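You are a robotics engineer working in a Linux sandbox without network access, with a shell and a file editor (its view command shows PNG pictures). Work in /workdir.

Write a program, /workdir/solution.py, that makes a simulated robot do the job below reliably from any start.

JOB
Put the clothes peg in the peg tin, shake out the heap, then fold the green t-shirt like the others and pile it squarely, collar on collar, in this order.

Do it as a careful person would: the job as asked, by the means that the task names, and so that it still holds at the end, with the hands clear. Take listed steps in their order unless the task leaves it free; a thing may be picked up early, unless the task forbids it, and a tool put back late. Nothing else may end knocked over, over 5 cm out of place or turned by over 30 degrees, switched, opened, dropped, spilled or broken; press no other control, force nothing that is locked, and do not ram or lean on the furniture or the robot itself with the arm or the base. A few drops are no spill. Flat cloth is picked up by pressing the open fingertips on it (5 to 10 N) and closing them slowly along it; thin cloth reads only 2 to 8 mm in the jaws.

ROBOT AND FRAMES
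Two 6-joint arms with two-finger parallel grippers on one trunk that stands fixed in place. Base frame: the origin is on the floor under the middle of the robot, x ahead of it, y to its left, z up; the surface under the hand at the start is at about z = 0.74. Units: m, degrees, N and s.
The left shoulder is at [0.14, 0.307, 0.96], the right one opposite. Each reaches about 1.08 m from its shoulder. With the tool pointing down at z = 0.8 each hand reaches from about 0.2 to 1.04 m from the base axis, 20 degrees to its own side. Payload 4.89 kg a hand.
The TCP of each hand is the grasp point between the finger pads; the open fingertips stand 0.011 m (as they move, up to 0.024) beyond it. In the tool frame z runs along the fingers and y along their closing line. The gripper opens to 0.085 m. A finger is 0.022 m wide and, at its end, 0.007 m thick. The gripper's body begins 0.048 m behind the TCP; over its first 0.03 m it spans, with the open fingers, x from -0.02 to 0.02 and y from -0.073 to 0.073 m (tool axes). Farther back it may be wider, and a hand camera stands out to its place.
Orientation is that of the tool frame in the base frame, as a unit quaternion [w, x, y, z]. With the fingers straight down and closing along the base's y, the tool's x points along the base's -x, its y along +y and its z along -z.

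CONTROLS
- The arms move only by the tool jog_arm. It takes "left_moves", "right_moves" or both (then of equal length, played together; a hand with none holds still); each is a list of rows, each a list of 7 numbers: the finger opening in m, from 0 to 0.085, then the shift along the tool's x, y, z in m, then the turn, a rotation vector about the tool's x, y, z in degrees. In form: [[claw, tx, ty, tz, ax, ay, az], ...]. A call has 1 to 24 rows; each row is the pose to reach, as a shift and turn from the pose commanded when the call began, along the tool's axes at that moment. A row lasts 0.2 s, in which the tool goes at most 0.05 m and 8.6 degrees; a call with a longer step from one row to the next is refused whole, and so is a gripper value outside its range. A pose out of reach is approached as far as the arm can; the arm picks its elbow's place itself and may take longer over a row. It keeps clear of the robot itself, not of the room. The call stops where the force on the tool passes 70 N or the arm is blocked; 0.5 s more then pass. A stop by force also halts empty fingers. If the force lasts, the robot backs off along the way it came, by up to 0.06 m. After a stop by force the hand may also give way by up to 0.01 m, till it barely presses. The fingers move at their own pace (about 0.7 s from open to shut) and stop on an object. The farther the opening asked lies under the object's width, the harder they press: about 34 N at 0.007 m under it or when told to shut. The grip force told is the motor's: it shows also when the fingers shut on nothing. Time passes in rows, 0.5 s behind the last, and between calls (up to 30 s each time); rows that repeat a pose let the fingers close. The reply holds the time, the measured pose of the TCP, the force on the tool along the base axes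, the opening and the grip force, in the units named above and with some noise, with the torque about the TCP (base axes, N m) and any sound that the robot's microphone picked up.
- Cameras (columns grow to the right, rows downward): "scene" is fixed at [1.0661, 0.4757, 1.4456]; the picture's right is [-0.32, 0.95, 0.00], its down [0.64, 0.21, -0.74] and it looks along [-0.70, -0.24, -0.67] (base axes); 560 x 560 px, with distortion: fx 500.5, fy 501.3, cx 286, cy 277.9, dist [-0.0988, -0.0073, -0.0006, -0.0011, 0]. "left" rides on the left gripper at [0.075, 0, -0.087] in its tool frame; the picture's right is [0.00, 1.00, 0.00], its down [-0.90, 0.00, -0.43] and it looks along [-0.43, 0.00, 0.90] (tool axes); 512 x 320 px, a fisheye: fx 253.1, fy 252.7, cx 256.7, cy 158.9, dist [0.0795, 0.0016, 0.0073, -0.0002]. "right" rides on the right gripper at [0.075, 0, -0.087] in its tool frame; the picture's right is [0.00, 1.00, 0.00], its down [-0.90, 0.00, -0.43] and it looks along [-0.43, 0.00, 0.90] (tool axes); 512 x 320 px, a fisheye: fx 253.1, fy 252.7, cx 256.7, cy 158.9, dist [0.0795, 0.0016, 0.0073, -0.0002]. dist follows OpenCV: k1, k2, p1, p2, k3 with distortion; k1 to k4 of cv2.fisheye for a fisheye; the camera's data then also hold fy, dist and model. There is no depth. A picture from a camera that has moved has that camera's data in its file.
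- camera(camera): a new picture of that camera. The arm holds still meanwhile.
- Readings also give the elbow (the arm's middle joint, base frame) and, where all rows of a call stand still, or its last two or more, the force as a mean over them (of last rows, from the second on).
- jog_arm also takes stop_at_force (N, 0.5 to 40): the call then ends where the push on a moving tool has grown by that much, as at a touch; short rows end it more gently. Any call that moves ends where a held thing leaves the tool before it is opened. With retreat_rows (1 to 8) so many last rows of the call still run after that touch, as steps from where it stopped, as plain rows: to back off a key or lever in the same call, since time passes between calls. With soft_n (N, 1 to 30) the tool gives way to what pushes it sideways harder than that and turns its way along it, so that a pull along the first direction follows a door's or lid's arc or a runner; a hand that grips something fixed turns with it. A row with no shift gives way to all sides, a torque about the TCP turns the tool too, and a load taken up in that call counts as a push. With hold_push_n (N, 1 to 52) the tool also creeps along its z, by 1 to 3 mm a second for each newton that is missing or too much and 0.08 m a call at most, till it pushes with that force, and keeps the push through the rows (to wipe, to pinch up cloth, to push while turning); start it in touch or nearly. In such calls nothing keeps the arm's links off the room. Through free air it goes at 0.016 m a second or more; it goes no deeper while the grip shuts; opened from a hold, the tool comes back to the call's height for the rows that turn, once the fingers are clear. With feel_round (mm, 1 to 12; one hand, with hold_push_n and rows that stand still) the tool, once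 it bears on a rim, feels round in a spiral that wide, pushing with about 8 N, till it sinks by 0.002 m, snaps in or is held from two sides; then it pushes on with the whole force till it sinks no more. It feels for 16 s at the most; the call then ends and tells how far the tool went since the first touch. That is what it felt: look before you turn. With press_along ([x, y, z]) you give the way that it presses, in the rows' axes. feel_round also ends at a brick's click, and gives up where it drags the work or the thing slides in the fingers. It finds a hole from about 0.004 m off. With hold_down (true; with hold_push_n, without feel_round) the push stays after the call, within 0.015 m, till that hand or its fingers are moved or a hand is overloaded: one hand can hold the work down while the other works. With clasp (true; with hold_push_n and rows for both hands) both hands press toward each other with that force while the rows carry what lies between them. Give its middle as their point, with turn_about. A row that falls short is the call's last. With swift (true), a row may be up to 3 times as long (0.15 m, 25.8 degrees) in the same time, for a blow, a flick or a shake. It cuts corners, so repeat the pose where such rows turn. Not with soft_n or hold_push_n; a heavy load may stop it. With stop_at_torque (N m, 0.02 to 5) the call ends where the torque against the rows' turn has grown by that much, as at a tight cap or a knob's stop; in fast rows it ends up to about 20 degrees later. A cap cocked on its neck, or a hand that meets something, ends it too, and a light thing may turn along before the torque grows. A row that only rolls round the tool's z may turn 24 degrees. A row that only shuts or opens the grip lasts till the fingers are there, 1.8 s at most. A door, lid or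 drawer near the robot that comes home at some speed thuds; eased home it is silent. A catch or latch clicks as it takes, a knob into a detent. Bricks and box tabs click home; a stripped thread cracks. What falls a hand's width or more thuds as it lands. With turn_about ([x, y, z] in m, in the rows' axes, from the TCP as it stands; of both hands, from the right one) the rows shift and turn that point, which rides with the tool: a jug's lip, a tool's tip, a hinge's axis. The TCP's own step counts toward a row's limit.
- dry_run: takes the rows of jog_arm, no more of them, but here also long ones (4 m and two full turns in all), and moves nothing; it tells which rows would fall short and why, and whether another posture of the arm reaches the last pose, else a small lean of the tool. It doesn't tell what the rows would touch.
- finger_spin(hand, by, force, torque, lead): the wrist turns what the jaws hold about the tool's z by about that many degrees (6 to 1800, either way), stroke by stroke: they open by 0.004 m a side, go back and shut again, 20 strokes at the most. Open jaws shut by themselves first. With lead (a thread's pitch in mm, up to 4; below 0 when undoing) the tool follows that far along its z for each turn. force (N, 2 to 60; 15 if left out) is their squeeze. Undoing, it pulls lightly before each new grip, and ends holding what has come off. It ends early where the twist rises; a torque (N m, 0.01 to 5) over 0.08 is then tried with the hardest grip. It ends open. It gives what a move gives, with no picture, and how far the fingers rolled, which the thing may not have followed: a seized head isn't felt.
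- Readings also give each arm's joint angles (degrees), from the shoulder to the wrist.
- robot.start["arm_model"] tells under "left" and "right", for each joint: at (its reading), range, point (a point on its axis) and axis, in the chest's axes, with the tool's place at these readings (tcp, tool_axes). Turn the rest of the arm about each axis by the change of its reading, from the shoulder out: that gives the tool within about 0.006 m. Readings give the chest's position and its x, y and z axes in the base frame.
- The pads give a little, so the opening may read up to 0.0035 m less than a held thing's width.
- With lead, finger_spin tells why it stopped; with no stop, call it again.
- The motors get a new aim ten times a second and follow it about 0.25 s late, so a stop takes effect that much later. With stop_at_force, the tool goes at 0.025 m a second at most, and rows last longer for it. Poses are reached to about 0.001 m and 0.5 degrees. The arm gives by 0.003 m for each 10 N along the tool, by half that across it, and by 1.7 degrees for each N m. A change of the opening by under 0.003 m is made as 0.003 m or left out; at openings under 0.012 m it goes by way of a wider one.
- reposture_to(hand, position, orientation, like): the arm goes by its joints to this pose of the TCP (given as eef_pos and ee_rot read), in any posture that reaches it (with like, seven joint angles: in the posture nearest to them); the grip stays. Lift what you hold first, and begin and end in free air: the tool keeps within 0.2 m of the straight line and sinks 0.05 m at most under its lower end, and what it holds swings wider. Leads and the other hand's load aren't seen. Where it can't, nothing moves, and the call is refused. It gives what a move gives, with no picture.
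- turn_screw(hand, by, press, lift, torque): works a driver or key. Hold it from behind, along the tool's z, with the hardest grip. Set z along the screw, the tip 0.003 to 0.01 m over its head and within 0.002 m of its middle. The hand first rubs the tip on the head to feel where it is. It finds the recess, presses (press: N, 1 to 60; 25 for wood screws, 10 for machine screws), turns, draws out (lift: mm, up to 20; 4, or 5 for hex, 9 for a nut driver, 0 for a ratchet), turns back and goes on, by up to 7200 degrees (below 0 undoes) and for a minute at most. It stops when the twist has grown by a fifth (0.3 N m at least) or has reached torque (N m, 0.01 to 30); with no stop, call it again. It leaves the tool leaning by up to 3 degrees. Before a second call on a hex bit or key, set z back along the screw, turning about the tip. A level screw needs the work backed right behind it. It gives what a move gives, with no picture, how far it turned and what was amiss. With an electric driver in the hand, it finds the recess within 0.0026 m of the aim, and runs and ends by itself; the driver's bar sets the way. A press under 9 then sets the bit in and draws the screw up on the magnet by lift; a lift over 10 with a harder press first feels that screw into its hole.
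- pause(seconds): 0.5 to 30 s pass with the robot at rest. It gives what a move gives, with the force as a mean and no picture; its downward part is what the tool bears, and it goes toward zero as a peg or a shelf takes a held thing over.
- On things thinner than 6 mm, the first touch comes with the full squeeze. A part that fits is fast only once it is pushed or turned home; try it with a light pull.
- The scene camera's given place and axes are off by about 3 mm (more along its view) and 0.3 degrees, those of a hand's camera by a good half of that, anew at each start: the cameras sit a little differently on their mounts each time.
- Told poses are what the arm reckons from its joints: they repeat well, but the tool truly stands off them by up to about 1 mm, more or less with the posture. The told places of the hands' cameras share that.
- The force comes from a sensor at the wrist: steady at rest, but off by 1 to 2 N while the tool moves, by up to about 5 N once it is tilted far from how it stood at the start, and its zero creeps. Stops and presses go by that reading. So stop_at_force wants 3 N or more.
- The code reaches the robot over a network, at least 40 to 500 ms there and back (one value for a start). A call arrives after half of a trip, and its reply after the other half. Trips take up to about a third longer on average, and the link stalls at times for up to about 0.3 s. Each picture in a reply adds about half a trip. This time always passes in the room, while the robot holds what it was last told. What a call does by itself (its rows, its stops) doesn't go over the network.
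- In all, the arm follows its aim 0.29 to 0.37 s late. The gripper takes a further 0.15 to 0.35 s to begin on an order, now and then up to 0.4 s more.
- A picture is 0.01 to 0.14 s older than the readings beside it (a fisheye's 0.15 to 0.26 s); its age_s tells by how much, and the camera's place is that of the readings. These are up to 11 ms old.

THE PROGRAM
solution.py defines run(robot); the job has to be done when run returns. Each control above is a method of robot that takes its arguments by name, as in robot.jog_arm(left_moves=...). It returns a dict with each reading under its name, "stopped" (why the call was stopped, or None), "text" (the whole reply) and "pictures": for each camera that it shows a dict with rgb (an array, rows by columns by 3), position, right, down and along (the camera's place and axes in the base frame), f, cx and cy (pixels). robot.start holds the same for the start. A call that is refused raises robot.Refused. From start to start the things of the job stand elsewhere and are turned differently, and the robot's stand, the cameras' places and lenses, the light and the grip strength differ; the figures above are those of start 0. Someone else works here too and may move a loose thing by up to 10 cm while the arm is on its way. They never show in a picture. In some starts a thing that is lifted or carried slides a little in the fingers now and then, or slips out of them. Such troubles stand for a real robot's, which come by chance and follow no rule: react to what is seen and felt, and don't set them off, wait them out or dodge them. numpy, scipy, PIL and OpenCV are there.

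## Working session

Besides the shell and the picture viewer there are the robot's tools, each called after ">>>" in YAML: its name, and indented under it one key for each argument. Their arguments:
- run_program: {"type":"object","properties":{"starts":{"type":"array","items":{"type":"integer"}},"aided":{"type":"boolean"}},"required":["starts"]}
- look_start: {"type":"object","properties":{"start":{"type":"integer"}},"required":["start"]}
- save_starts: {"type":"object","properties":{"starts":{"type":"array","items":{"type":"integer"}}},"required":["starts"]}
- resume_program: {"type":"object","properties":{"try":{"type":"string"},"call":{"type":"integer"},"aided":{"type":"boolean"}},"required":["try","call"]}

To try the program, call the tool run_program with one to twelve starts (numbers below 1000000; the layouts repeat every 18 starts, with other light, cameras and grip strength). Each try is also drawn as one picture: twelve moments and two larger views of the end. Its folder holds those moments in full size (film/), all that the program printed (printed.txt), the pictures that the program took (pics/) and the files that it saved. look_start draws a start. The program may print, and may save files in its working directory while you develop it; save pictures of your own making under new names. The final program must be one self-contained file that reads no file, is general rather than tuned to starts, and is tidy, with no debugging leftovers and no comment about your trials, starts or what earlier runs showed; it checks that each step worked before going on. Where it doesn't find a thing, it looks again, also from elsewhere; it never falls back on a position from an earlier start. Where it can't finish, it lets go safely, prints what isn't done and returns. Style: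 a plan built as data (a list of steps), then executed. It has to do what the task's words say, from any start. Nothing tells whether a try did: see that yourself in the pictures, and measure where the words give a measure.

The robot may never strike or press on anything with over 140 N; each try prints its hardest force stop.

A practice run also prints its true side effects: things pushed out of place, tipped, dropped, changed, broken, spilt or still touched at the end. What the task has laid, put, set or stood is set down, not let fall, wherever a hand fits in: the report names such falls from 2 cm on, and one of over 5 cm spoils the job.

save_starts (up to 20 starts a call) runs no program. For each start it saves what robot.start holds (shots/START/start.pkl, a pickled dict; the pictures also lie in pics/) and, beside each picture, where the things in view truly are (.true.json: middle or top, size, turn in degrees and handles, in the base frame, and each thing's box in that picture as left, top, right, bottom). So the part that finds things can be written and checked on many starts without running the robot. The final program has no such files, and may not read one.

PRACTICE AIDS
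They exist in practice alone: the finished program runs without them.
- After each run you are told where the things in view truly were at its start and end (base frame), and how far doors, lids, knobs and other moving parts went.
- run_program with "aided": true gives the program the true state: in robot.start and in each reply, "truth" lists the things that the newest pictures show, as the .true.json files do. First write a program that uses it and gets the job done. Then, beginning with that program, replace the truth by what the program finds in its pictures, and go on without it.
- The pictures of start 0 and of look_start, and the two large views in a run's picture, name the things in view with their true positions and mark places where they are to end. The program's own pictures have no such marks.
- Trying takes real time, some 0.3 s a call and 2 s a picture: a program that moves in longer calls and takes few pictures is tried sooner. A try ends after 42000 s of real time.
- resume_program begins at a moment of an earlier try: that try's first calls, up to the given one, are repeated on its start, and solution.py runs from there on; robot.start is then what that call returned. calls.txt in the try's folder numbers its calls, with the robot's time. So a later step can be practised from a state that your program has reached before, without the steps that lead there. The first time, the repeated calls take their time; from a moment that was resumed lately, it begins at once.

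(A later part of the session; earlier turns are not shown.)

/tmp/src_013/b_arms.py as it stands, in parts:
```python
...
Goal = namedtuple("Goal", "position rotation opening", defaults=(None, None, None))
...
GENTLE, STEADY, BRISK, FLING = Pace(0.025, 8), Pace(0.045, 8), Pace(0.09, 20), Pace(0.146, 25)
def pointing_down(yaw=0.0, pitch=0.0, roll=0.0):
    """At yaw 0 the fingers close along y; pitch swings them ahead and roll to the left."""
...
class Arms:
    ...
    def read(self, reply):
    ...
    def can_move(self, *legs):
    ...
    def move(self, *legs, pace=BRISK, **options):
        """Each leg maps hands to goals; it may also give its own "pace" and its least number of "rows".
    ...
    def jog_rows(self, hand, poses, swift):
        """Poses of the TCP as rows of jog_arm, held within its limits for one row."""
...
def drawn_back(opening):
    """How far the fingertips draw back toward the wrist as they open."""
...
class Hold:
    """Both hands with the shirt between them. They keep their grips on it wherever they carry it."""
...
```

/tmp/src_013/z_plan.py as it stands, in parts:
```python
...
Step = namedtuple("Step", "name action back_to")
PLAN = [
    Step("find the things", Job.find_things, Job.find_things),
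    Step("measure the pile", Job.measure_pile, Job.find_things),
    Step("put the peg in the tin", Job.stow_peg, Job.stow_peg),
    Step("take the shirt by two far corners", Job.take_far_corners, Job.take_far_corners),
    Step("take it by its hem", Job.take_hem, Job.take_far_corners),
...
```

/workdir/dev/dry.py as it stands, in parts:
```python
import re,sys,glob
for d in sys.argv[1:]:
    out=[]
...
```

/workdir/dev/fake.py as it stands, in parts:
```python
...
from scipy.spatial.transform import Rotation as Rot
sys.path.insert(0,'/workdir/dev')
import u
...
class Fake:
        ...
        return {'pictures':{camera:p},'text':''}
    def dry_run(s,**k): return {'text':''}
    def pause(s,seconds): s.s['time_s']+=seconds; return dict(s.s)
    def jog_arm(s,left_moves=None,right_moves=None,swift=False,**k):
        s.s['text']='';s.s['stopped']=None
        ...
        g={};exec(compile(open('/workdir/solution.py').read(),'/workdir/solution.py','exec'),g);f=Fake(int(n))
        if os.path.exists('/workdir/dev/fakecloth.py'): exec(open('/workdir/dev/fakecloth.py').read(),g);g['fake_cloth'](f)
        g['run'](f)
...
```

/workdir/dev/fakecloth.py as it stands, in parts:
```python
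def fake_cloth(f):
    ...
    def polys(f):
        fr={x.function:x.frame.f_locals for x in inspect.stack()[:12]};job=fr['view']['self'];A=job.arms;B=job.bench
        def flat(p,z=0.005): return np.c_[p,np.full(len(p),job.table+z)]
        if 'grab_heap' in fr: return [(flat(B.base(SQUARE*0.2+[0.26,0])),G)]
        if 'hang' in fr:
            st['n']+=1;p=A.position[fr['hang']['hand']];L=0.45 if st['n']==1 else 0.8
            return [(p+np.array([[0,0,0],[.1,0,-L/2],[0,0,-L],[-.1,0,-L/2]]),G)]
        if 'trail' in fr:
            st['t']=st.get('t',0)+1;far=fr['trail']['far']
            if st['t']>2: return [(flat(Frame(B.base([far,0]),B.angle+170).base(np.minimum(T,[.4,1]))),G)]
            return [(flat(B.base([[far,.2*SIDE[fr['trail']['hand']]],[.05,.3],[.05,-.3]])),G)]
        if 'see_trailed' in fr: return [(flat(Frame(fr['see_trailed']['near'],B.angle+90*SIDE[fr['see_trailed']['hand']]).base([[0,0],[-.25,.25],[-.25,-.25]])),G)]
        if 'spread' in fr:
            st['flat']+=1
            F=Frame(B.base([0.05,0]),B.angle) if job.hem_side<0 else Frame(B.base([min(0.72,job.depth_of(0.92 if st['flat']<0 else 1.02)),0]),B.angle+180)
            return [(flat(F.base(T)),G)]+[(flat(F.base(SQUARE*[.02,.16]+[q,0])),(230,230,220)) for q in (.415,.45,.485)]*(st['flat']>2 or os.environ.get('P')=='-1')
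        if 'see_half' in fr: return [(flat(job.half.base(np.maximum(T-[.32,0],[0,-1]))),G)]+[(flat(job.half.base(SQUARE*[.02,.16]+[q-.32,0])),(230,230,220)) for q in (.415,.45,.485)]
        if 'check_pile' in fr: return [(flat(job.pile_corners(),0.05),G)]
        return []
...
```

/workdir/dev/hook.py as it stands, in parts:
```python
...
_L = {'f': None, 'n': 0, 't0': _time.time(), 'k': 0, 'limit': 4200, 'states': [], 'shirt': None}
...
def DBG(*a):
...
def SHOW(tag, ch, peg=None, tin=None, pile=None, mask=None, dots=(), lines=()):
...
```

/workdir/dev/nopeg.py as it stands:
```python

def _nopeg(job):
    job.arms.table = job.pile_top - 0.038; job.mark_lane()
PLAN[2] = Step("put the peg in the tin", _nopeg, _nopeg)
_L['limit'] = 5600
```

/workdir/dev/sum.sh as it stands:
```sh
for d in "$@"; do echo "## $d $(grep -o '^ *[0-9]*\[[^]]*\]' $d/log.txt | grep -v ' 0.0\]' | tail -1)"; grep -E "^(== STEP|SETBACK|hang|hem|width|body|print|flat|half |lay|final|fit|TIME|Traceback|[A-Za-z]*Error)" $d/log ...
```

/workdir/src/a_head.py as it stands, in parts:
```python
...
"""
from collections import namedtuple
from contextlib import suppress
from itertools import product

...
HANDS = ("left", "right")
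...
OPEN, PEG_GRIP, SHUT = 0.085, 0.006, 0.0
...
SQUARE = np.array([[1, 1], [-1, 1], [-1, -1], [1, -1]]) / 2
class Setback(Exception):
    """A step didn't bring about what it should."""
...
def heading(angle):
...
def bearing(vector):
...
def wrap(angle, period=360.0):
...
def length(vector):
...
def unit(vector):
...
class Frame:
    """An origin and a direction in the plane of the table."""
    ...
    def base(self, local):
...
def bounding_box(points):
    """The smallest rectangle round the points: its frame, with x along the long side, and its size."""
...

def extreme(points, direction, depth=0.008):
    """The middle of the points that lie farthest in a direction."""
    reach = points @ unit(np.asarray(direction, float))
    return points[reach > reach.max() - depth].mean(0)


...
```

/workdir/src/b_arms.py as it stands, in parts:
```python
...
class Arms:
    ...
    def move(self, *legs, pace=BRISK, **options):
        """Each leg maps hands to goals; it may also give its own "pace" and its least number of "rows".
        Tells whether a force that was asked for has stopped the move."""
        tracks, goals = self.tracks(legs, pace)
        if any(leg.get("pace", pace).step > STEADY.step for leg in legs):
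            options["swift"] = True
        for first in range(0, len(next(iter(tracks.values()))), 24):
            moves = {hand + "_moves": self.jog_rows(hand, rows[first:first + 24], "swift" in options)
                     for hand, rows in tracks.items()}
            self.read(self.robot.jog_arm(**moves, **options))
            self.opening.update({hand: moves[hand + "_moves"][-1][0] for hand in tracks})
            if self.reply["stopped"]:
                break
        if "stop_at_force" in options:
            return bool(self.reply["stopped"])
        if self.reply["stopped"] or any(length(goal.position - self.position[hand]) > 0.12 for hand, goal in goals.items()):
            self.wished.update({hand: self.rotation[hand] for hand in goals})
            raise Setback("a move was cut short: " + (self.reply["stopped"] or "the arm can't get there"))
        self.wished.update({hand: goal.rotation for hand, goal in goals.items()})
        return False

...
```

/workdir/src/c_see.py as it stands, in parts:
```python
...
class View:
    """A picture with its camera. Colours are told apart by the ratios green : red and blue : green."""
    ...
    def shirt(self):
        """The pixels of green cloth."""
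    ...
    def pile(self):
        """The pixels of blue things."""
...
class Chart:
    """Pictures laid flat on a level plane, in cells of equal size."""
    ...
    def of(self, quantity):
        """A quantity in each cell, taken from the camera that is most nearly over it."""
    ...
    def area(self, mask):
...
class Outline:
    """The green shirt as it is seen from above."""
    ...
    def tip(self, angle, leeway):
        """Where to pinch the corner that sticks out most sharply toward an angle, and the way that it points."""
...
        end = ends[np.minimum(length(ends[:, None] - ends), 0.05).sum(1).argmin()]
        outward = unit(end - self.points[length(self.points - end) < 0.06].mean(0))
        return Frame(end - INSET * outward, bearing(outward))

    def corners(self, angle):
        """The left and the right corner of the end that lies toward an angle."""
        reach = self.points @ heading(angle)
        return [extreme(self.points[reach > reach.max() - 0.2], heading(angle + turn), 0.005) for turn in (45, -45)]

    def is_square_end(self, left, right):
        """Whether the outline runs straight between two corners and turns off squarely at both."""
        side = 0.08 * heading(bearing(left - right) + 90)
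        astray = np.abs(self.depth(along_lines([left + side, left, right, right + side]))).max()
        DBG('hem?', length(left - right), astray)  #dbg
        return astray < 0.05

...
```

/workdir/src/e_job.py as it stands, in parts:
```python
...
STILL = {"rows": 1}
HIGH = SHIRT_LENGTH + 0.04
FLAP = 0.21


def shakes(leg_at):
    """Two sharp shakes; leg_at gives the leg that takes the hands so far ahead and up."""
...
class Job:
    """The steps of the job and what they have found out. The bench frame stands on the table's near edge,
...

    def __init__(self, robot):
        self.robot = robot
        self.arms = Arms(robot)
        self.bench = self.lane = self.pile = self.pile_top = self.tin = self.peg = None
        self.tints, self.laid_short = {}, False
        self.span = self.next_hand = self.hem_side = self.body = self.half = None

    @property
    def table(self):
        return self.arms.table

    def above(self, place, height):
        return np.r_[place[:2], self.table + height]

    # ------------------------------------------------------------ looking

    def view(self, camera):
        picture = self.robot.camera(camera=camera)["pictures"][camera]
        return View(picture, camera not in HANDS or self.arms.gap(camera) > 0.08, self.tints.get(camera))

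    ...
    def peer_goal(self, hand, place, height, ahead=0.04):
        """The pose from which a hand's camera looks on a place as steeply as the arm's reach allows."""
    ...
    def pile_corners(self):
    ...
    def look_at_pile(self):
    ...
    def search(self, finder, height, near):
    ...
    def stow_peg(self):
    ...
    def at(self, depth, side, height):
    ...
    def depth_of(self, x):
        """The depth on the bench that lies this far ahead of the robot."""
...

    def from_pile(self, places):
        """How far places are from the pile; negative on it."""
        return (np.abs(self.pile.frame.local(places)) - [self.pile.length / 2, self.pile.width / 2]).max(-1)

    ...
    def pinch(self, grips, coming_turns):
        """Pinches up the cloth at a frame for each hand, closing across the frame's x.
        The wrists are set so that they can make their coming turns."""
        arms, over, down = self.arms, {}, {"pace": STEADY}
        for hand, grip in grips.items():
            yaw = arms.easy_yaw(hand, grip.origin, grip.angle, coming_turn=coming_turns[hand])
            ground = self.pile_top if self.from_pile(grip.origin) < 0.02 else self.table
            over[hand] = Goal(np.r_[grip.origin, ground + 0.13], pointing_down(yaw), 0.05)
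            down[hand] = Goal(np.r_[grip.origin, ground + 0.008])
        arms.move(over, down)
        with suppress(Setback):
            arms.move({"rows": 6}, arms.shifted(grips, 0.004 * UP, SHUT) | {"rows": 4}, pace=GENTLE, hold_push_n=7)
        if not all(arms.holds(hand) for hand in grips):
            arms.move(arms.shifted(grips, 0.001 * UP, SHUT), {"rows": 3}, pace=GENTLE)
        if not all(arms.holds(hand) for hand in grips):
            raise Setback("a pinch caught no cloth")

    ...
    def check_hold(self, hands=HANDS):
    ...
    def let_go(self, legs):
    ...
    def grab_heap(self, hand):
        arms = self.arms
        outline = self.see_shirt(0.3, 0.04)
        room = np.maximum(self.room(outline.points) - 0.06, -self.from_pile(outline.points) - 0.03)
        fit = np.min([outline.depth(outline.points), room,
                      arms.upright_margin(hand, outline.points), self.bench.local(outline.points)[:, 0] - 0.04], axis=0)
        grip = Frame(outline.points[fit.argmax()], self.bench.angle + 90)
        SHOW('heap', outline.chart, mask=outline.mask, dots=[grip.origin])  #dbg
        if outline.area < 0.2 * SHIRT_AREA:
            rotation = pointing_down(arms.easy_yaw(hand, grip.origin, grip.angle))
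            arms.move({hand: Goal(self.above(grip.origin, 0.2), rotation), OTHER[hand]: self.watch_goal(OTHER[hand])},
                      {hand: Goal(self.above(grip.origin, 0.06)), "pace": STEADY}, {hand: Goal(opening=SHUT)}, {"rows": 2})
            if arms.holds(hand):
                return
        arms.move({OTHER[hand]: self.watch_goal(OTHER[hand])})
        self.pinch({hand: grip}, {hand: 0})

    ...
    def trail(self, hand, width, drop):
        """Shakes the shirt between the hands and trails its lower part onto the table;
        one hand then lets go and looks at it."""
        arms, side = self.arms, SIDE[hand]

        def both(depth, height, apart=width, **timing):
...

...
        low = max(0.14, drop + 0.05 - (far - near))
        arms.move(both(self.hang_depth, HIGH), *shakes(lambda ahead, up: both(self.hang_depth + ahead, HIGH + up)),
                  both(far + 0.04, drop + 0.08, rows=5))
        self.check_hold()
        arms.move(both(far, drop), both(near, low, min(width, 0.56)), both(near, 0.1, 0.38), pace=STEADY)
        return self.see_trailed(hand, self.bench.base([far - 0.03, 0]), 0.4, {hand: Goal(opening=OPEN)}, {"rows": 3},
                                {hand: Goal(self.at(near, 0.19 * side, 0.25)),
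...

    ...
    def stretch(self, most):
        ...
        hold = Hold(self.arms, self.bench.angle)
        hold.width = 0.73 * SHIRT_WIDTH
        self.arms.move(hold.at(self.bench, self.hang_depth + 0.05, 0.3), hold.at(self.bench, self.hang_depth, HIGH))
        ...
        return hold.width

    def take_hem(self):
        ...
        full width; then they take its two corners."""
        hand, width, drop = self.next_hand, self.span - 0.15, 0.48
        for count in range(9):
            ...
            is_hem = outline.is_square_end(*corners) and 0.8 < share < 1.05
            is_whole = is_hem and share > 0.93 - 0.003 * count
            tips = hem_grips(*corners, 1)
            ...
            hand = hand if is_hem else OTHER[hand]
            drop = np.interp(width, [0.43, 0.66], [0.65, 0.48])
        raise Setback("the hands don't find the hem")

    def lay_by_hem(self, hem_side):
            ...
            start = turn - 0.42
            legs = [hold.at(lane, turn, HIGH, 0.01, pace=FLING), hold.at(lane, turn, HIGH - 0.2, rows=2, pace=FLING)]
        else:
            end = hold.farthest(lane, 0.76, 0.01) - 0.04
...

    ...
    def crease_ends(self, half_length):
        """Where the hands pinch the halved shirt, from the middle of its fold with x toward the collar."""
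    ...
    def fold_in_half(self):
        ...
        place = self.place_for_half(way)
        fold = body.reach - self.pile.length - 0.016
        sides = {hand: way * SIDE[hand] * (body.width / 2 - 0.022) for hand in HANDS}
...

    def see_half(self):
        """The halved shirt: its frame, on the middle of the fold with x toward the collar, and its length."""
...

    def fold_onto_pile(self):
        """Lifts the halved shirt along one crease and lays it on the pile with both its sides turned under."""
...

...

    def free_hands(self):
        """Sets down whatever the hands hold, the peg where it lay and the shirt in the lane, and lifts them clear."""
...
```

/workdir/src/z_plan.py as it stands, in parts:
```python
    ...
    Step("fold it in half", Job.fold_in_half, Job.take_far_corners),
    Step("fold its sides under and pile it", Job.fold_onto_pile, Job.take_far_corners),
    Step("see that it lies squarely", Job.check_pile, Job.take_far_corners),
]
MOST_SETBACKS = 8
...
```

```bash
cd /workdir && cp -r src /tmp/src_014 && cat > dev/ed.py <<'E'
class Ed:
    def __init__(s,p): s.p='/workdir/'+p;s.s=open(s.p).read()
    def rep(s,a,b,n=1):
        assert s.s.count(a)==n,(a,s.s.count(a));s.s=s.s.replace(a,b);s.save()
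    def block(s,a,b,new):
        i=s.s.index(a);j=s.s.index(b,i) if b else len(s.s);s.s=s.s[:i]+new+s.s[j:];s.save()
    def save(s): open(s.p,'w').write(s.s)
A,B,C,E,Z=(Ed('src/'+f) for f in ('a_head.py','b_arms.py','c_see.py','e_job.py','z_plan.py'))
E
cd dev && python3 - <<'E'
from ed import *
A.rep("from collections import","import re\nfrom collections import")
B.block("        for first in range(0, len(next(iter",'        if "stop_at_force" in options:','''        while any(tracks.values()):
            moves = {hand + "_moves": self.jog_rows(hand, rows[:24], "swift" in options)
                     for hand, rows in tracks.items()}
            self.read(self.robot.jog_arm(**moves, **options))
            fell_short = re.search(r"as far as the arm can: row (\\d+)", self.reply["text"])
            done = max(1, int(fell_short[1])) if fell_short else 24
            self.opening.update({hand: rows[:done][-1][2] for hand, rows in tracks.items()})
            tracks = {hand: rows[done:] for hand, rows in tracks.items() if not self.reply["stopped"]}
''')
B.rep('''        if self.reply["stopped"] or any(length(goal.position - self.position[hand]) > 0.12 for hand, goal in goals.items()):
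''','''        miss = max(length(goal.position - self.position[hand]) for hand, goal in goals.items())
        if self.reply["stopped"] or miss > 0.1:
''')
C.rep('''        ends = np.array([extreme(self.points, heading(angle + turn), 0.005) for turn in np.linspace(-leeway, leeway, 11)])
''','''        ends = np.array([extreme(self.points, heading(angle + turn)) for turn in np.linspace(-leeway, leeway, 11)])
        reach = ends @ heading(angle)
        ends = ends[reach > reach.max() - 0.05]
''')
C.block("    def corners(self, angle):","    def is_square_end",'''    def corners(self, angle, depth=0.2):
        """The left and the right corner of the end that lies toward an angle."""
        reach = self.points @ heading(angle)
        return [extreme(self.points[reach > reach.max() - depth], heading(angle + turn)) for turn in (45, -45)]

''')
A.rep("def extreme(points, direction, depth=0.008):","def extreme(points, direction):");A.rep("points @ unit(np.asarray(direction, float))","points @ direction");A.rep("reach.max() - depth]","reach.max() - 0.005]")
E.rep('''        near, far = 0.1, np.clip(self.depth_of(0.88), 0.37, 0.5)
        low = max(0.14, drop + 0.05 - (far - near))
''','''        near, far = self.trail_depth, np.clip(self.depth_of(0.88), 0.38, 0.5)
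        low = np.clip(drop + 0.05 - (far - near), 0.14, 0.2)
''')
E.rep("both(far + 0.04, drop + 0.08, rows=5))","both(far + 0.04, max(0.54, drop + 0.08), rows=5))")
E.rep("arms.move(both(far, drop), both(near, low, min(width, 0.56)), both(near, 0.1, 0.38), pace=STEADY)","arms.move(both(far - max(0, 0.48 - drop) / 2, drop), both(near, low, min(width, 0.56)), both(near, 0.1, 0.38),\n                  pace=STEADY)")
E.rep("self.bench.base([far - 0.03, 0]), 0.4,","self.bench.base([far - 0.06, 0]), 0.42,")
E.rep('''    def from_pile(self, places):''','''    @property
    def trail_depth(self):
        return max(0.04, self.depth_of(0.34))

    def from_pile(self, places):''')
E.rep("hold.width = 0.73 * SHIRT_WIDTH","hold.width = np.clip(hold.width, 0.28, 0.73 * SHIRT_WIDTH)")
E.block("        hand, width, drop = self.next_hand","            is_whole = is_hem",'''        hand, width, drop = self.next_hand, self.span - 0.15, 0.38
        for count in range(8):
            outline = self.trail(hand, width, drop)
            extent = self.bench.local(outline.points)[:, 0].max() - self.trail_depth
            DBG('extent', extent)  #dbg
            if extent < 0.15:
                break
            corners = outline.corners(self.bench.angle, np.clip(extent - 0.16, 0.05, 0.2))
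            share = length(np.subtract(*corners)) / SHIRT_WIDTH
            is_hem = outline.is_square_end(*corners) and 0.8 < share < 1.05 and extent > 0.27
''')
E.rep("drop = np.interp(width, [0.43, 0.66], [0.65, 0.48])","drop = np.interp(width, [0.43, 0.66], [0.6, 0.48]) if extent > 0.25 else 0.38")
E.rep('''            legs = [hold.at(lane, turn, HIGH, 0.01, pace=FLING), hold.at(lane, turn, HIGH - 0.2, rows=2, pace=FLING)]
''','''            legs = [hold.at(lane, turn, HIGH - fall, 0.01, pace=FLING) for fall in (0, 0.02, 0.16)]
''')
E.rep('''        arms.move(over, down)
''','''        arms.move(over, down)
        if any(length(grip.local(arms.position[hand])) > 0.03 for hand, grip in grips.items()):
            raise Setback("a hand can't get to the cloth")
''')
E.rep("self.pile.length - 0.016","self.pile.length - 0.01")
E.rep("        self.tints, self.laid_short = {}, False\n","        self.tints = {}\n")
E.rep("self.body = self.half = None","self.body = self.half = None\n        self.rest = self.pile_out_of_reach = self.pile_home = None")
E.block("    def fold_onto_pile(self):","        arms = self.arms\n        holding =",'''    def fold_sides(self):
        """Lifts the halved shirt along one crease and lays it down with both its sides turned under."""
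        self.arms.move({"left": Goal(self.at(self.hang_depth, 0.25, 0.4))})
        self.look_at_pile()
        self.half, half_length = self.see_half()
        ends = self.crease_ends(half_length)
        self.lay_by_crease(self.half, ends, half_length / 2 - 0.008, 0.004, 0.01)

    def laying_legs(self, hold, rest, station, slant, wider):
        """The legs that bring the hanging shirt over its place of rest, lay its lower side down going out,
        lay the remainder on that coming back, and let go."""
        width, top = self.pile.width + wider, rest.height
        edge = Frame(rest.frame.base([station, -self.pile.width / 2]), rest.frame.angle + 90)
        slanted = Frame(edge.base([0, -slant]), edge.angle)
        over = [hold.at(slanted, width - FLAP - 0.01, top + width + FLAP + 0.03)]
        out = [hold.at(slanted, width - 0.01 - left, top + width + left) for left in (FLAP - 0.01, -0.03)]
        back = [hold.at(edge, width / 2, top + width / 2 + 0.02), hold.at(edge, 0.018, top + 0.02)]
        return over, out, back, hold.release(edge, 0.018, top + 0.02, -0.035)

    def nearest_rest(self, hold, rest, *aims):
        """The nearest place of rest, going leftward from the given one, at which both arms can lay the shirt."""
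        for shift, hold.pitch in product(np.arange(0, 0.3, 0.04), (0, -12, -24)):
            shifted = Rest(Frame(rest.frame.base([-shift, 0]), rest.frame.angle), rest.height)
            if self.arms.can_move(*chain(*self.laying_legs(hold, shifted, *aims))):
                DBG('lay', shift, hold.pitch, *aims)  #dbg
                return shifted, shift
        raise Setback("both hands can't reach the pile")

    def lay_by_crease(self, frame, ends, middle, slant, wider):
        """Pinches the shirt at the ends of its near crease, given in a frame with the x of its middle, and lays
        it on the pile; or on the table for the time being, if the pile is out of reach."""
        arms, grips = self.arms, {hand: Frame(frame.base(end), frame.angle) for hand, end in ends.items()}
        self.pinch(grips, dict.fromkeys(HANDS, wrap(self.pile.frame.angle - frame.angle)))
        left, right = (grips[hand].origin for hand in HANDS)
        hold, here = Hold(arms), Frame((left + right) / 2, bearing(left - right) - 90)
        hold.width += 0.004
        arms.move(hold.at(here, 0.03, 0.15), hold.at(here, 0.1, self.pile.width + FLAP + 0.08), pace=STEADY)
        self.check_hold()
        aims = frame.local(here.origin)[0] - middle, slant, wider
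        self.rest, self.pile_out_of_reach = self.nearest_rest(
            hold, Rest(self.pile.frame, self.pile_top - self.table), *aims)
        if self.pile_out_of_reach:
            behind = self.bench.base([self.bench.local(self.pile_corners())[:, 0].max() + 0.2, 0.02])
            self.rest, _ = self.nearest_rest(hold, Rest(Frame(behind, self.pile.frame.angle), 0), *aims)
        over, out, back, release = self.laying_legs(hold, self.rest, *aims)
        arms.move(*over, {"rows": 3}, pace=STEADY)
        self.check_hold()
        arms.move(*out, pace=GENTLE)
        arms.move(*back, pace=GENTLE)
        self.let_go(release)
        arms.move(arms.shifted(HANDS, [0.12, 0, 0.12]), {"left": Goal(self.at(self.hang_depth, 0.35, 0.35))})

    def see_folded(self):
        place = self.rest.frame.origin
        self.arms.move({"right": self.peer_goal("right", place, 0.42)}, STILL)
        outline = Outline(Chart([self.view("right")], self.table + self.rest.height + 0.01, place, 0.45, 0.002))
        SHOW('final', outline.chart, mask=outline.mask, pile=self.pile._replace(frame=self.rest.frame))  #dbg
        DBG('final', _L['shirt'] and _L['shirt']['top_z'] - self.pile_top, outline.chart.area(outline.chart.of(View.pile) > 0.5))  #dbg
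        return outline

    def misfit(self, outline):
        """How far the piled shirt is from neat: under 1 it is near enough to the pile in size and on all edges,
        with nothing sticking out."""
        frame, size = self.pile.frame, np.array([self.pile.length, self.pile.width]) + ROUNDED_EDGES
        local = frame.local(outline.points)
        edges = np.array([local.min(0) + size / 2, local.max(0) - size / 2])
        box, box_size = bounding_box(outline.points)
        cuts = [outline.cuts(box, axis, np.linspace(-0.45, 0.45, 31) * box_size[axis]) * [-1, 1] for axis in (0, 1)]
        sticks_out = np.nanmax(cuts, axis=1) - np.nanpercentile(cuts, 75, axis=1)
        DBG('fit', edges.ravel(), box_size - size, sticks_out.ravel(), wrap(box.angle - frame.angle, 180))  #dbg
        return max(np.abs(edges).max() / 0.016, np.abs(box_size - size).max() / 0.02, sticks_out.max() / 0.014)

    def square_up(self):
        """Takes the folded shirt up by its near edge and lays it on the pile anew, till it lies squarely there."""
        slant, wider = 0.004, 0.008
        for attempt in range(4):
            if self.pile_out_of_reach:
                self.pile_home = self.pile_home or self.pile.frame
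                self.push_pile(self.pile.frame.base([-self.pile_out_of_reach - 0.04, 0]))
                self.look_at_pile()
            outline, frame = self.see_folded(), self.rest.frame
            if not self.pile_out_of_reach and self.misfit(outline) < 1 + 0.1 * attempt:
                return
            stations = np.linspace(-0.13, 0.1, 12)
            near, far = outline.cuts(frame, 0, stations).T
            fold = outline.cuts(frame, 1, np.median(near) + np.linspace(0.025, 0.22, 12))[:, 0]
            DBG('edges', near, far, fold)  #dbg
            if attempt == 3 or np.isnan(fold).any():
                break
            edge, collar = np.poly1d(np.polyfit(stations, near, 1)), frame.local(outline.points)[:, 0].max()
            ends = {hand: [x, edge(x) + 0.015] for hand, x in zip(HANDS, (fold[0] + 0.03, collar - 0.075))}
            slant += np.clip((fold[0] - fold[6:].min()) / 2, -0.01, 0.01)
            wider += np.clip((self.pile.width / 2 + 0.006 - np.median(far)) / 2, -0.01, 0.01)
            self.lay_by_crease(frame, ends, (fold[0] + collar) / 2, slant, wider)
        raise Setback("the shirt doesn't lie neatly on the pile")

    def push_pile(self, goal):
        """Slides the pile along its length to a place, with the tips of the open fingers against one end."""
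        arms, frame = self.arms, self.pile.frame
        way = np.sign(frame.local(goal)[0])
        behind = -way * frame.axes[0]
        reach = self.pile.length / 2 + 0.02
        arms.move({"right": Goal(self.above(frame.origin + (reach + 0.03) * behind, 0.17),
                                 pointing_down(frame.angle, 12 * (way > 0)), OPEN)},
                  {"right": Goal(self.above(frame.origin + (reach + 0.03) * behind, 0.008 - drawn_back(OPEN))),
                   "pace": GENTLE})
        stuck = arms.move({"right": Goal(np.r_[goal + reach * behind, arms.position["right"][2]])},
                          pace=GENTLE, stop_at_force=28)
        self.pile = self.pile._replace(frame=Frame(arms.position["right"][:2] - reach * behind, frame.angle))
        arms.move(arms.shifted(["right"], np.r_[0.03 * behind, 0]), arms.shifted(["right"], np.r_[0.03 * behind, 0.17]))
        DBG('pushed', stuck)  #dbg

    def return_pile(self):
        """Slides the pile back, if it had to be drawn within reach."""
        if not self.pile_home:
            return
        for _ in range(3):
            self.push_pile(self.pile_home.origin)
            self.rest = self.rest._replace(frame=self.pile.frame)
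            box = bounding_box(self.see_folded().points)[0]
            turn = wrap(box.angle - self.pile_home.angle, 180)
            self.pile = self.pile._replace(frame=Frame(box.origin, self.pile_home.angle + turn))
            if abs(self.pile_home.local(box.origin)[0]) < 0.025:
                self.pile_home = None
                return
        raise Setback("the pile isn't back in its place")

    def check_peg(self):
        self.stow_peg()

    def recover(self):
        """Sets down whatever the hands hold, the peg where it lay and the shirt in the lane, lifts them clear
        and slides the pile back to its place."""
''')
E.s+='''        if self.pile_home:
            self.arms.move({"left": Goal(self.at(self.hang_depth, 0.35, 0.35))})
            self.push_pile(self.pile_home.origin)
            self.pile_home = None
''';E.save()
E.rep("FLAP = 0.21\n","FLAP = 0.21\nROUNDED_EDGES = np.array([0.018, 0.013])\nRest = namedtuple(\"Rest\", \"frame height\")\n")
A.rep("import product","import chain, product")
Z.rep('''    Step("fold its sides under and pile it", Job.fold_onto_pile, Job.take_far_corners),
    Step("see that it lies squarely", Job.check_pile, Job.take_far_corners),
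''','''    Step("fold its sides under", Job.fold_sides, Job.take_far_corners),
    Step("get it squarely on the pile", Job.square_up, Job.take_far_corners),
    Step("leave the pile in its place", Job.return_pile, Job.return_pile),
    Step("see that the peg is still in the tin", Job.check_peg, Job.check_peg),
''');Z.rep("free_hands","recover")
F=Ed('dev/fakecloth.py')
F.rep("if 'check_pile' in fr: return [(flat(job.pile_corners(),0.05),G)]","if 'see_folded' in fr: return [(flat(job.rest.frame.base(SQUARE*[.365,.28]),job.rest.height+.01),G)]")
F=Ed('dev/fake.py');F.rep("def dry_run(s,**k): return {'text':''}","""def dry_run(s,**k):
        s.nd=getattr(s,'nd',0)+1;assert len(k['left_moves'])<24
        return {'text':'fall short' if s.nd<int(os.environ.get('D',0)) else ''}""")
F=Ed('dev/nopeg.py');F.s+='del PLAN[-1]\n';F.save()
E
cd ..; sed -i 's/hang|hem|/hang|extent|pushed|hem|/' dev/sum.sh
python3 dev/build.py; for P in 1 -1; do D=$((7+7*P)) P=$P python3 dev/fake.py 0 3 14 | uniq | cut -c1-100 | head -12; done; tail -5 /tmp/fk_0.txt | cut -c1-150; grep -h "as far as the arm can" runs/*/log.txt | sed 's/.* g[0-9.]* //' | cut -c1-110 | sed 's/[0-9]\+/N/g' | sort | uniq -c | sort -rn | head
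```

```text
1475 lines
Done: the peg is in its tin and the green t-shirt lies folded on the pile.
# 0

Done: the peg is in its tin and the green t-shirt lies folded on the pile.
# 3
 86[   3|196.5] REACH right row 4 [ 1.01 -0.01  0.78] 0.815 90 -113 REACH right row 5 [1.02 0.01 0.7
112[   4|219.1] REACH left row 11 [1.13 0.22 1.07] 0.823 90 -79 REACH left row 12 [1.15 0.22 1.06] 0
113[   4|223.4] REACH left row 0 [1.19 0.21 0.98] 0.882 90 -79 REACH left row 1 [1.17 0.21 0.97] 0.8
Done: the peg is in its tin and the green t-shirt lies folded on the pile.
# 14
127[   4|257.7] REACH left row 14 [ 0.41 -0.56  1.3 ] 0.820 90 18 REACH left row 15 [ 0.39 -0.59  1.
128[   4|261.8] REACH left row 0 [ 0.4  -0.59  1.28] 0.843 90 17 REACH left row 1 [ 0.4  -0.59  1.26
Done: the peg is in its tin and the green t-shirt lies folded on the pile.
# 0

Done: the peg is in its tin and the green t-shirt lies folded on the pile.
# 3

Done: the peg is in its tin and the green t-shirt lies folded on the pile.
# 14
 85[   3|193.4] REACH left row 14 [ 0.39 -0.56  1.3 ] 0.817 90 17 REACH left row 15 [ 0.39 -0.6   1.
 86[   3|197.5] REACH left row 0 [ 0.4  -0.6   1.28] 0.850 90 17 REACH left row 1 [ 0.4  -0.6   1.26
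 87[   3|201.6] REACH left row 0 [ 0.61 -0.57  1.02] 0.861 90 27 REACH left row 1 [ 0.59 -0.57  1.01
 88[   3|204.9] REACH left row 0 [ 0.36 -0.61  0.82] 0.827 90 14 REACH left row 1 [ 0.36 -0.61  0.82
 93[   4|209.3] 4 sw l:[0.673 0.417 0.964] F[0 0 0] g85.0 
 94[   4|  0.0] pic left
tin score 0.8682
   show s15_tin Frame([0.622, 0.458],5.000)
END
     48 left hand out of reach, approached as far as the arm can: row N (row N: joint N at its end (N is at the should
     15 right hand out of reach, approached as far as the arm can: row N (row N: joint N at its end (N is at the shoul
      9 left hand out of reach, approached as far as the arm can: row N (row N: the arm would meet the other arm; shor
      5 right hand out of reach, approached as far as the arm can: row N (row N: the arm would meet the robot's body; 
      1 right hand out of reach, approached as far as the arm can: row N (row N: the arm would meet the robot's body
      1 right hand out of reach, approached as far as the arm can: row N (row N: the arm would meet the other arm; sho
      1 left hand out of reach, approached as far as the arm can: row N (row N: joint N at its end (N is at the shou
      1 [ N| N.N] trail l:[N.N, N.N, N.N] F[-N.N, N.N, N.N] gN.N/N.N r:[N.N, -N.N, N.N] F[-N.N, N.
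      1 [ N| N.N] survey l:[N.N, N.N, N.N] F[-N.N, N.N, -N.N] gN.N/N.N r:[N.N, -N.N, N.N] F[N.N, -N.
      1 [ N| N.N] lift l:[N.N, N.N, N.N] F[N.N, -N.N, -N.N] gN.N/N.N r:[N.N, -N.N, N.N] F[N.N, -N.N
```

```bash
cd /workdir; wc -l src/*; cat src/a_head.py src/b_arms.py src/z_plan.py
```

```text
   88 src/a_head.py
  229 src/b_arms.py
  349 src/c_see.py
  686 src/e_job.py
   46 src/z_plan.py
 1398 total
"""Puts the peg in its tin, shakes out the green t-shirt, folds it and lays it on the pile.

The shirt is opened with the help of gravity: hanging from anywhere, its lowest point is a corner, and
from corner to corner the hands work their way to the hem. Each fold is made by pinching the shirt at
both ends of the crease, lifting it and laying it down again; the last one is laid straight on the pile.
Lengths are in metres and angles in degrees.
"""
import re
from collections import namedtuple
from contextlib import suppress
from itertools import chain, product

import cv2
import numpy as np
from scipy import ndimage
from scipy.optimize import least_squares
from scipy.spatial.transform import Rotation

HANDS = ("left", "right")
SIDE = {"left": 1.0, "right": -1.0}
OTHER = {"left": "right", "right": "left"}
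OPEN, PEG_GRIP, SHUT = 0.085, 0.006, 0.0
UP = np.array([0.0, 0.0, 1.0])
ROUGH_TABLE_HEIGHT = 0.74
TIN_WIDTH, TIN_HEIGHT = 0.1, 0.04
SHIRT_LENGTH, SHIRT_WIDTH, SHIRT_DIAGONAL, SHIRT_AREA = 0.68, 0.47, 0.8, 0.35
PRINT_TO_COLLAR = 0.228
INSET = 0.025
SQUARE = np.array([[1, 1], [-1, 1], [-1, -1], [1, -1]]) / 2


class Setback(Exception):
    """A step didn't bring about what it should."""


# ---------------------------------------------------------------- plane geometry

def heading(angle):
    return np.array([np.cos(np.radians(angle)), np.sin(np.radians(angle))])


def bearing(vector):
    return np.degrees(np.arctan2(vector[1], vector[0]))


def wrap(angle, period=360.0):
    return (angle + period / 2) % period - period / 2


def length(vector):
    return np.linalg.norm(vector, axis=-1)


def unit(vector):
    return vector / (length(vector)[..., None] + 1e-12)


class Frame:
    """An origin and a direction in the plane of the table."""

    def __init__(self, origin, angle):
        self.origin = np.array(origin, float)
        self.angle = float(angle)
        self.axes = np.array([heading(angle), heading(angle + 90)])

    def base(self, local):
        return self.origin + np.asarray(local, float) @ self.axes

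    def local(self, base):
        return (np.asarray(base, float)[..., :2] - self.origin) @ self.axes.T


def bounding_box(points):
    """The smallest rectangle round the points: its frame, with x along the long side, and its size."""
    middle, size, angle = cv2.minAreaRect((points * 1000).astype(np.float32))
    return Frame(np.array(middle) / 1000, angle + 90 * (size[1] > size[0])), np.sort(size)[::-1] / 1000


def extreme(points, direction):
    """The middle of the points that lie farthest in a direction."""
    reach = points @ direction
    return points[reach > reach.max() - 0.005].mean(0)


def along_lines(corners, spacing=0.01):
    corners = np.asarray(corners, float)
    return np.vstack([np.linspace(a, b, max(2, int(length(b - a) / spacing) + 1))
                      for a, b in zip(corners, corners[1:])])


# ---------------------------------------------------------------- arms

TIP = 0.024
Goal = namedtuple("Goal", "position rotation opening", defaults=(None, None, None))
Pace = namedtuple("Pace", "step turn")
GENTLE, STEADY, BRISK, FLING = Pace(0.025, 8), Pace(0.045, 8), Pace(0.09, 20), Pace(0.146, 25)


def pointing_down(yaw=0.0, pitch=0.0, roll=0.0):
    """At yaw 0 the fingers close along y; pitch swings them ahead and roll to the left."""
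    return Rotation.from_euler("yxz", [-pitch, roll, yaw], degrees=True) * Rotation.from_quat([0, 1, 0, 0])


class Reach:
    """What one arm can reach, and how far its tool has to lean for that."""

    SIDE_OFFSET, WRIST_LINK, TOOL_LENGTH = 0.134, 0.1, 0.242 + TIP
    SPAN = (0.22, 0.802)
    LEANS = np.radians(np.arange(-40.0, 100.1, 1.0))

    def __init__(self, start, hand):
        self.side = SIDE[hand]
        self.shoulder = np.add(start["chest position"], start["arm_model"][hand]["point"][0])

    def azimuth(self, points):
        """The direction of the arm's plane, in radians, with the wrist over these points."""
        offset = np.asarray(points)[..., :2] - self.shoulder[:2]
        return (np.arctan2(offset[..., 1], offset[..., 0])
                + self.side * np.arcsin(np.minimum(1, self.SIDE_OFFSET / length(offset))))

    def yaw(self, goal):
        """The tool's yaw, counted so that the wrist never passes its stop between two such yaws."""
        middle = np.degrees(self.azimuth(goal.position))
        return middle + wrap(bearing(goal.rotation.apply([0, 1, 0])) - 90 - middle)

    def across(self, points):
        angle = self.azimuth(points)
        return np.stack([-np.sin(angle), np.cos(angle), np.zeros_like(angle)], -1)

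    def lean(self, points, rotations, table):
        """The rotations, leant as little as the arm needs, and how far each point stays out of reach."""
        axis = -self.across(points)[:, None]
        wished = rotations.apply(UP).reshape(-1, 1, 3)
        cos, sin = np.cos(self.LEANS)[:, None], np.sin(self.LEANS)[:, None]
        tool = wished * cos + np.cross(axis, wished) * sin + axis * (axis * wished).sum(-1)[..., None] * (1 - cos)
        wrist = points[:, None] - self.TOOL_LENGTH * tool
        across = self.across(wrist)
        forearm_end = wrist - self.WRIST_LINK * unit(np.cross(tool, across))
        arm = forearm_end - self.shoulder
        span = length(arm - across * (arm * across).sum(-1)[..., None])
        miss = np.maximum(0, np.maximum(span - self.SPAN[1], self.SPAN[0] - span))
        miss += 5 * np.maximum(0, table + 0.19 - forearm_end[..., 2])
        best = np.argmin(miss + 0.01 * np.abs(self.LEANS), axis=1)
        leant = Rotation.from_rotvec(axis[:, 0] * self.LEANS[best, None]) * rotations
        return leant, miss[np.arange(len(best)), best]


class Arms:
    """Moves both hands through goals in the base frame. A hand's position is the tip of its shut fingers."""

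    def __init__(self, robot):
        self.robot = robot
        self.table = ROUGH_TABLE_HEIGHT
        self.reach = {hand: Reach(robot.start, hand) for hand in HANDS}
        self.read(robot.start)
        self.wished = dict(self.rotation)
        self.opening = {hand: min(OPEN, self.gap(hand)) for hand in HANDS}

    def read(self, reply):
        self.reply = reply
        self.rotation = {hand: Rotation.from_quat(np.roll(reply[hand + "_ee_rot"], -1)) for hand in HANDS}
        self.tcp = {hand: np.array(reply[hand + "_eef_pos"], float) for hand in HANDS}
        self.position = {hand: self.tcp[hand] + self.rotation[hand].apply(TIP * UP) for hand in HANDS}

    def gap(self, hand):
        return self.reply[hand + "_finger_gap"]

    def force(self, hand):
        return np.array(self.reply.get(hand + "_mean force", self.reply[hand + "_ft_force"]), float)

    def holds(self, hand):
        return self.opening[hand] == SHUT and 0.0006 < self.gap(hand) < 0.03

    def shortfall(self, hand, points):
        return self.reach[hand].lean(np.reshape(points, (-1, 3)), pointing_down(), self.table)[1]

    def must_lean(self, hand, goal):
        leant = self.reach[hand].lean(goal.position[None], goal.rotation, self.table)[0]
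        return (leant * goal.rotation.inv()).magnitude()[0] > 0.01

    def upright_margin(self, hand, places):
        """How much farther out than these places the hand could still stand upright on the table."""
        return 0.91 - length(places[..., :2] - self.reach[hand].shoulder[:2])

    def elbow_room(self, left, right):
        """How far the nearer hand stays from the arm that reaches past it."""
        return np.max([((left - right)[..., :2] * self.reach[hand].across(place)[..., :2]).sum(-1)
                       for hand, place in zip(HANDS, (left, right))], axis=0)

    def easy_yaw(self, hand, point, yaw, period=180.0, coming_turn=0.0):
        """Of the yaws that come to the same for the fingers, one that leaves the wrist room for a coming turn
        and rather has the camera away from the other hand."""
        outward = np.clip(65 - abs(coming_turn) / 2, 0, 25) * SIDE[hand]
        middle = np.degrees(self.reach[hand].azimuth(point)) - outward - coming_turn / 2
        return middle + wrap(yaw - middle, period)

    def leg_rows(self, starts, goals, pace, least):
        """Rows along one straight leg, spaced so that no hand goes or turns faster than the pace."""
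        def poses(hand, parts):
            start, goal, reach = starts[hand], goals[hand], self.reach[hand]
            points = start.position + parts[:, None] * (goal.position - start.position)
            spin = np.radians(reach.yaw(goal) - reach.yaw(start)) * UP
            tilt = ((Rotation.from_rotvec(spin) * start.rotation).inv() * goal.rotation).as_rotvec()
            spins, tilts = (Rotation.from_rotvec(parts[:, None] * turn) for turn in (spin, tilt))
            turns = reach.lean(points, spins * start.rotation * tilts, self.table)[0]
            return points - turns.apply(TIP * UP), turns

        fine = np.linspace(0, 1, 21)
        effort = np.full(len(fine) - 1, least / (len(fine) - 1))
        for hand in starts:
            points, turns = poses(hand, fine)
            effort = np.max([effort, length(np.diff(points, axis=0)) / pace.step,
                             np.degrees((turns[:-1].inv() * turns[1:]).magnitude()) / pace.turn], axis=0)
        effort = np.r_[0, np.cumsum(effort)]
        parts = np.interp(np.linspace(0, effort[-1], int(np.ceil(effort[-1] - 1e-6)) + 1)[1:], effort, fine)
        return {hand: list(zip(*poses(hand, parts), np.interp(parts, [0, 1], [starts[hand].opening,
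                                                                             goals[hand].opening])))
                for hand in starts}

    def tracks(self, legs, pace):
        """The rows of each hand that the legs move, and the goals at which they end."""
        now = {hand: Goal(self.position[hand], self.wished[hand], self.opening[hand])
               for hand in HANDS if any(hand in leg for leg in legs)}
        tracks = {hand: [] for hand in now}
        for leg in legs:
            goals = {hand: Goal(*(old if new is None else new for old, new in zip(now[hand], leg.get(hand, Goal()))))
                     for hand in now}
            for hand, rows in self.leg_rows(now, goals, leg.get("pace", pace), leg.get("rows", 1)).items():
                tracks[hand] += rows
            now = goals
        return tracks, now

    def can_move(self, *legs):
        tracks = self.tracks(legs, FLING)[0]
        reply = self.robot.dry_run(**{hand + "_moves": self.jog_rows(hand, rows[:24], True)
                                      for hand, rows in tracks.items()})
        return "fall short" not in reply["text"]

    def move(self, *legs, pace=BRISK, **options):
        """Each leg maps hands to goals; it may also give its own "pace" and its least number of "rows".
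        Tells whether a force that was asked for has stopped the move."""
        tracks, goals = self.tracks(legs, pace)
        if any(leg.get("pace", pace).step > STEADY.step for leg in legs):
            options["swift"] = True
        while any(tracks.values()):
            moves = {hand + "_moves": self.jog_rows(hand, rows[:24], "swift" in options)
                     for hand, rows in tracks.items()}
            self.read(self.robot.jog_arm(**moves, **options))
            fell_short = re.search(r"as far as the arm can: row (\d+)", self.reply["text"])
            done = max(1, int(fell_short[1])) if fell_short else 24
            self.opening.update({hand: rows[:done][-1][2] for hand, rows in tracks.items()})
            tracks = {hand: rows[done:] for hand, rows in tracks.items() if not self.reply["stopped"]}
        if "stop_at_force" in options:
            return bool(self.reply["stopped"])
        miss = max(length(goal.position - self.position[hand]) for hand, goal in goals.items())
        if self.reply["stopped"] or miss > 0.1:
            self.wished.update({hand: self.rotation[hand] for hand in goals})
            raise Setback("a move was cut short: " + (self.reply["stopped"] or "the arm can't get there"))
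        self.wished.update({hand: goal.rotation for hand, goal in goals.items()})
        return False

    def jog_rows(self, hand, poses, swift):
        """Poses of the TCP as rows of jog_arm, held within its limits for one row."""
        longest, widest = (0.149, np.radians(25.5)) if swift else (0.0495, np.radians(8.5))
        position, rotation = self.tcp[hand], self.rotation[hand]
        back = rotation.inv()
        rows = []
        for point, turn, opening in poses:
            shift, swing = point - position, (rotation.inv() * turn).as_rotvec()
            position = position + shift * min(1, longest / (length(shift) + 1e-12))
            rotation = rotation * Rotation.from_rotvec(swing * min(1, widest / (length(swing) + 1e-12)))
            rows.append([float(opening)] + back.apply(position - self.tcp[hand]).tolist()
                        + (back * rotation).as_rotvec(degrees=True).tolist())
        return rows

    def shifted(self, hands, shift, opening=None):
        return {hand: Goal(self.position[hand] + shift, None, opening) for hand in hands}

    def touch_down(self, hand, depth):
        """Lowers a hand till it touches; gives the height of what it touches."""
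        if not self.move(self.shifted([hand], -depth * UP), pace=Pace(0.003, 8), stop_at_force=4):
            raise Setback("the hand found nothing to touch")
        return self.position[hand][2] + drawn_back(self.gap(hand))


def drawn_back(opening):
    """How far the fingertips draw back toward the wrist as they open."""
    return np.interp(opening, [0.02, 0.04, 0.06, 0.075, OPEN], [0, 0.0015, 0.005, 0.009, 0.013])


class Hold:
    """Both hands with the shirt between them. They keep their grips on it wherever they carry it."""

    def __init__(self, arms, angle=None):
        line = (arms.position["left"] - arms.position["right"])[:2]
        back = Rotation.from_euler("z", 90 - bearing(line) if angle is None else -angle, degrees=True)
        self.arms, self.width, self.pitch = arms, length(line), 0.0
        self.grips = {hand: back * arms.wished[hand] for hand in HANDS}

    def at(self, frame, x, height, slack=0.0, opening=None, **timing):
        """The leg that brings the hands to both sides of a frame's x axis, at a height over the table."""
        turn = Rotation.from_euler("yz", [-self.pitch, frame.angle], degrees=True)
        return {hand: Goal(np.r_[frame.base([x, SIDE[hand] * (self.width - slack) / 2]), self.arms.table + height],
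                           turn * self.grips[hand], opening) for hand in HANDS} | timing

    def release(self, frame, x, height, sweep):
        """The legs that open both hands and lift them off, brushing the pinched edge over by the sweep along x."""
        return [self.at(frame, x, height, opening=0.035), {"rows": 3}, self.at(frame, x + sweep, height + 0.01),
                self.at(frame, x + sweep, height + 0.05), self.at(frame, x, height + 0.13, pace=STEADY)]

    def farthest(self, frame, x, height):
        """As much of the way to x as both arms can go."""
        while any(self.arms.shortfall(hand, goal.position)[0] for hand, goal in self.at(frame, x, height).items()):
            if frame.base([x, 0])[0] < 0.5:
                break
            x -= 0.01
        return x


# ---------------------------------------------------------------- the plan

Step = namedtuple("Step", "name action back_to")
PLAN = [
    Step("find the things", Job.find_things, Job.find_things),
    Step("measure the pile", Job.measure_pile, Job.find_things),
    Step("put the peg in the tin", Job.stow_peg, Job.stow_peg),
    Step("take the shirt by two far corners", Job.take_far_corners, Job.take_far_corners),
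    Step("take it by its hem", Job.take_hem, Job.take_far_corners),
    Step("shake it out and spread it", Job.spread, Job.take_far_corners),
    Step("fold it in half", Job.fold_in_half, Job.take_far_corners),
    Step("fold its sides under", Job.fold_sides, Job.take_far_corners),
    Step("get it squarely on the pile", Job.square_up, Job.take_far_corners),
    Step("leave the pile in its place", Job.return_pile, Job.return_pile),
    Step("see that the peg is still in the tin", Job.check_peg, Job.check_peg),
]
MOST_SETBACKS = 8


def run(robot):
    job = Job(robot)
    index = setbacks = 0
    index = RESUME(job)  #dbg
    while index < len(PLAN):
        step = PLAN[index]
        STEP(step.name, job)  #dbg
        try:
            step.action(job)
            index += 1
        except (Setback, robot.Refused) as setback:
            print(f"Setback in '{step.name}': {setback}")
            DBG('SETBACK', setback)  #dbg
            for _ in range(3):
                try:
                    job.recover()
                    break
                except (Setback, robot.Refused):
                    continue
            setbacks += 1
            if setbacks > MOST_SETBACKS:
                print("Not done: " + "; ".join(step.name for step in PLAN[index:]))
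                return
            index = [other.action for other in PLAN].index(step.back_to)
    print("Done: the peg is in its tin and the green t-shirt lies folded on the pile.")
```

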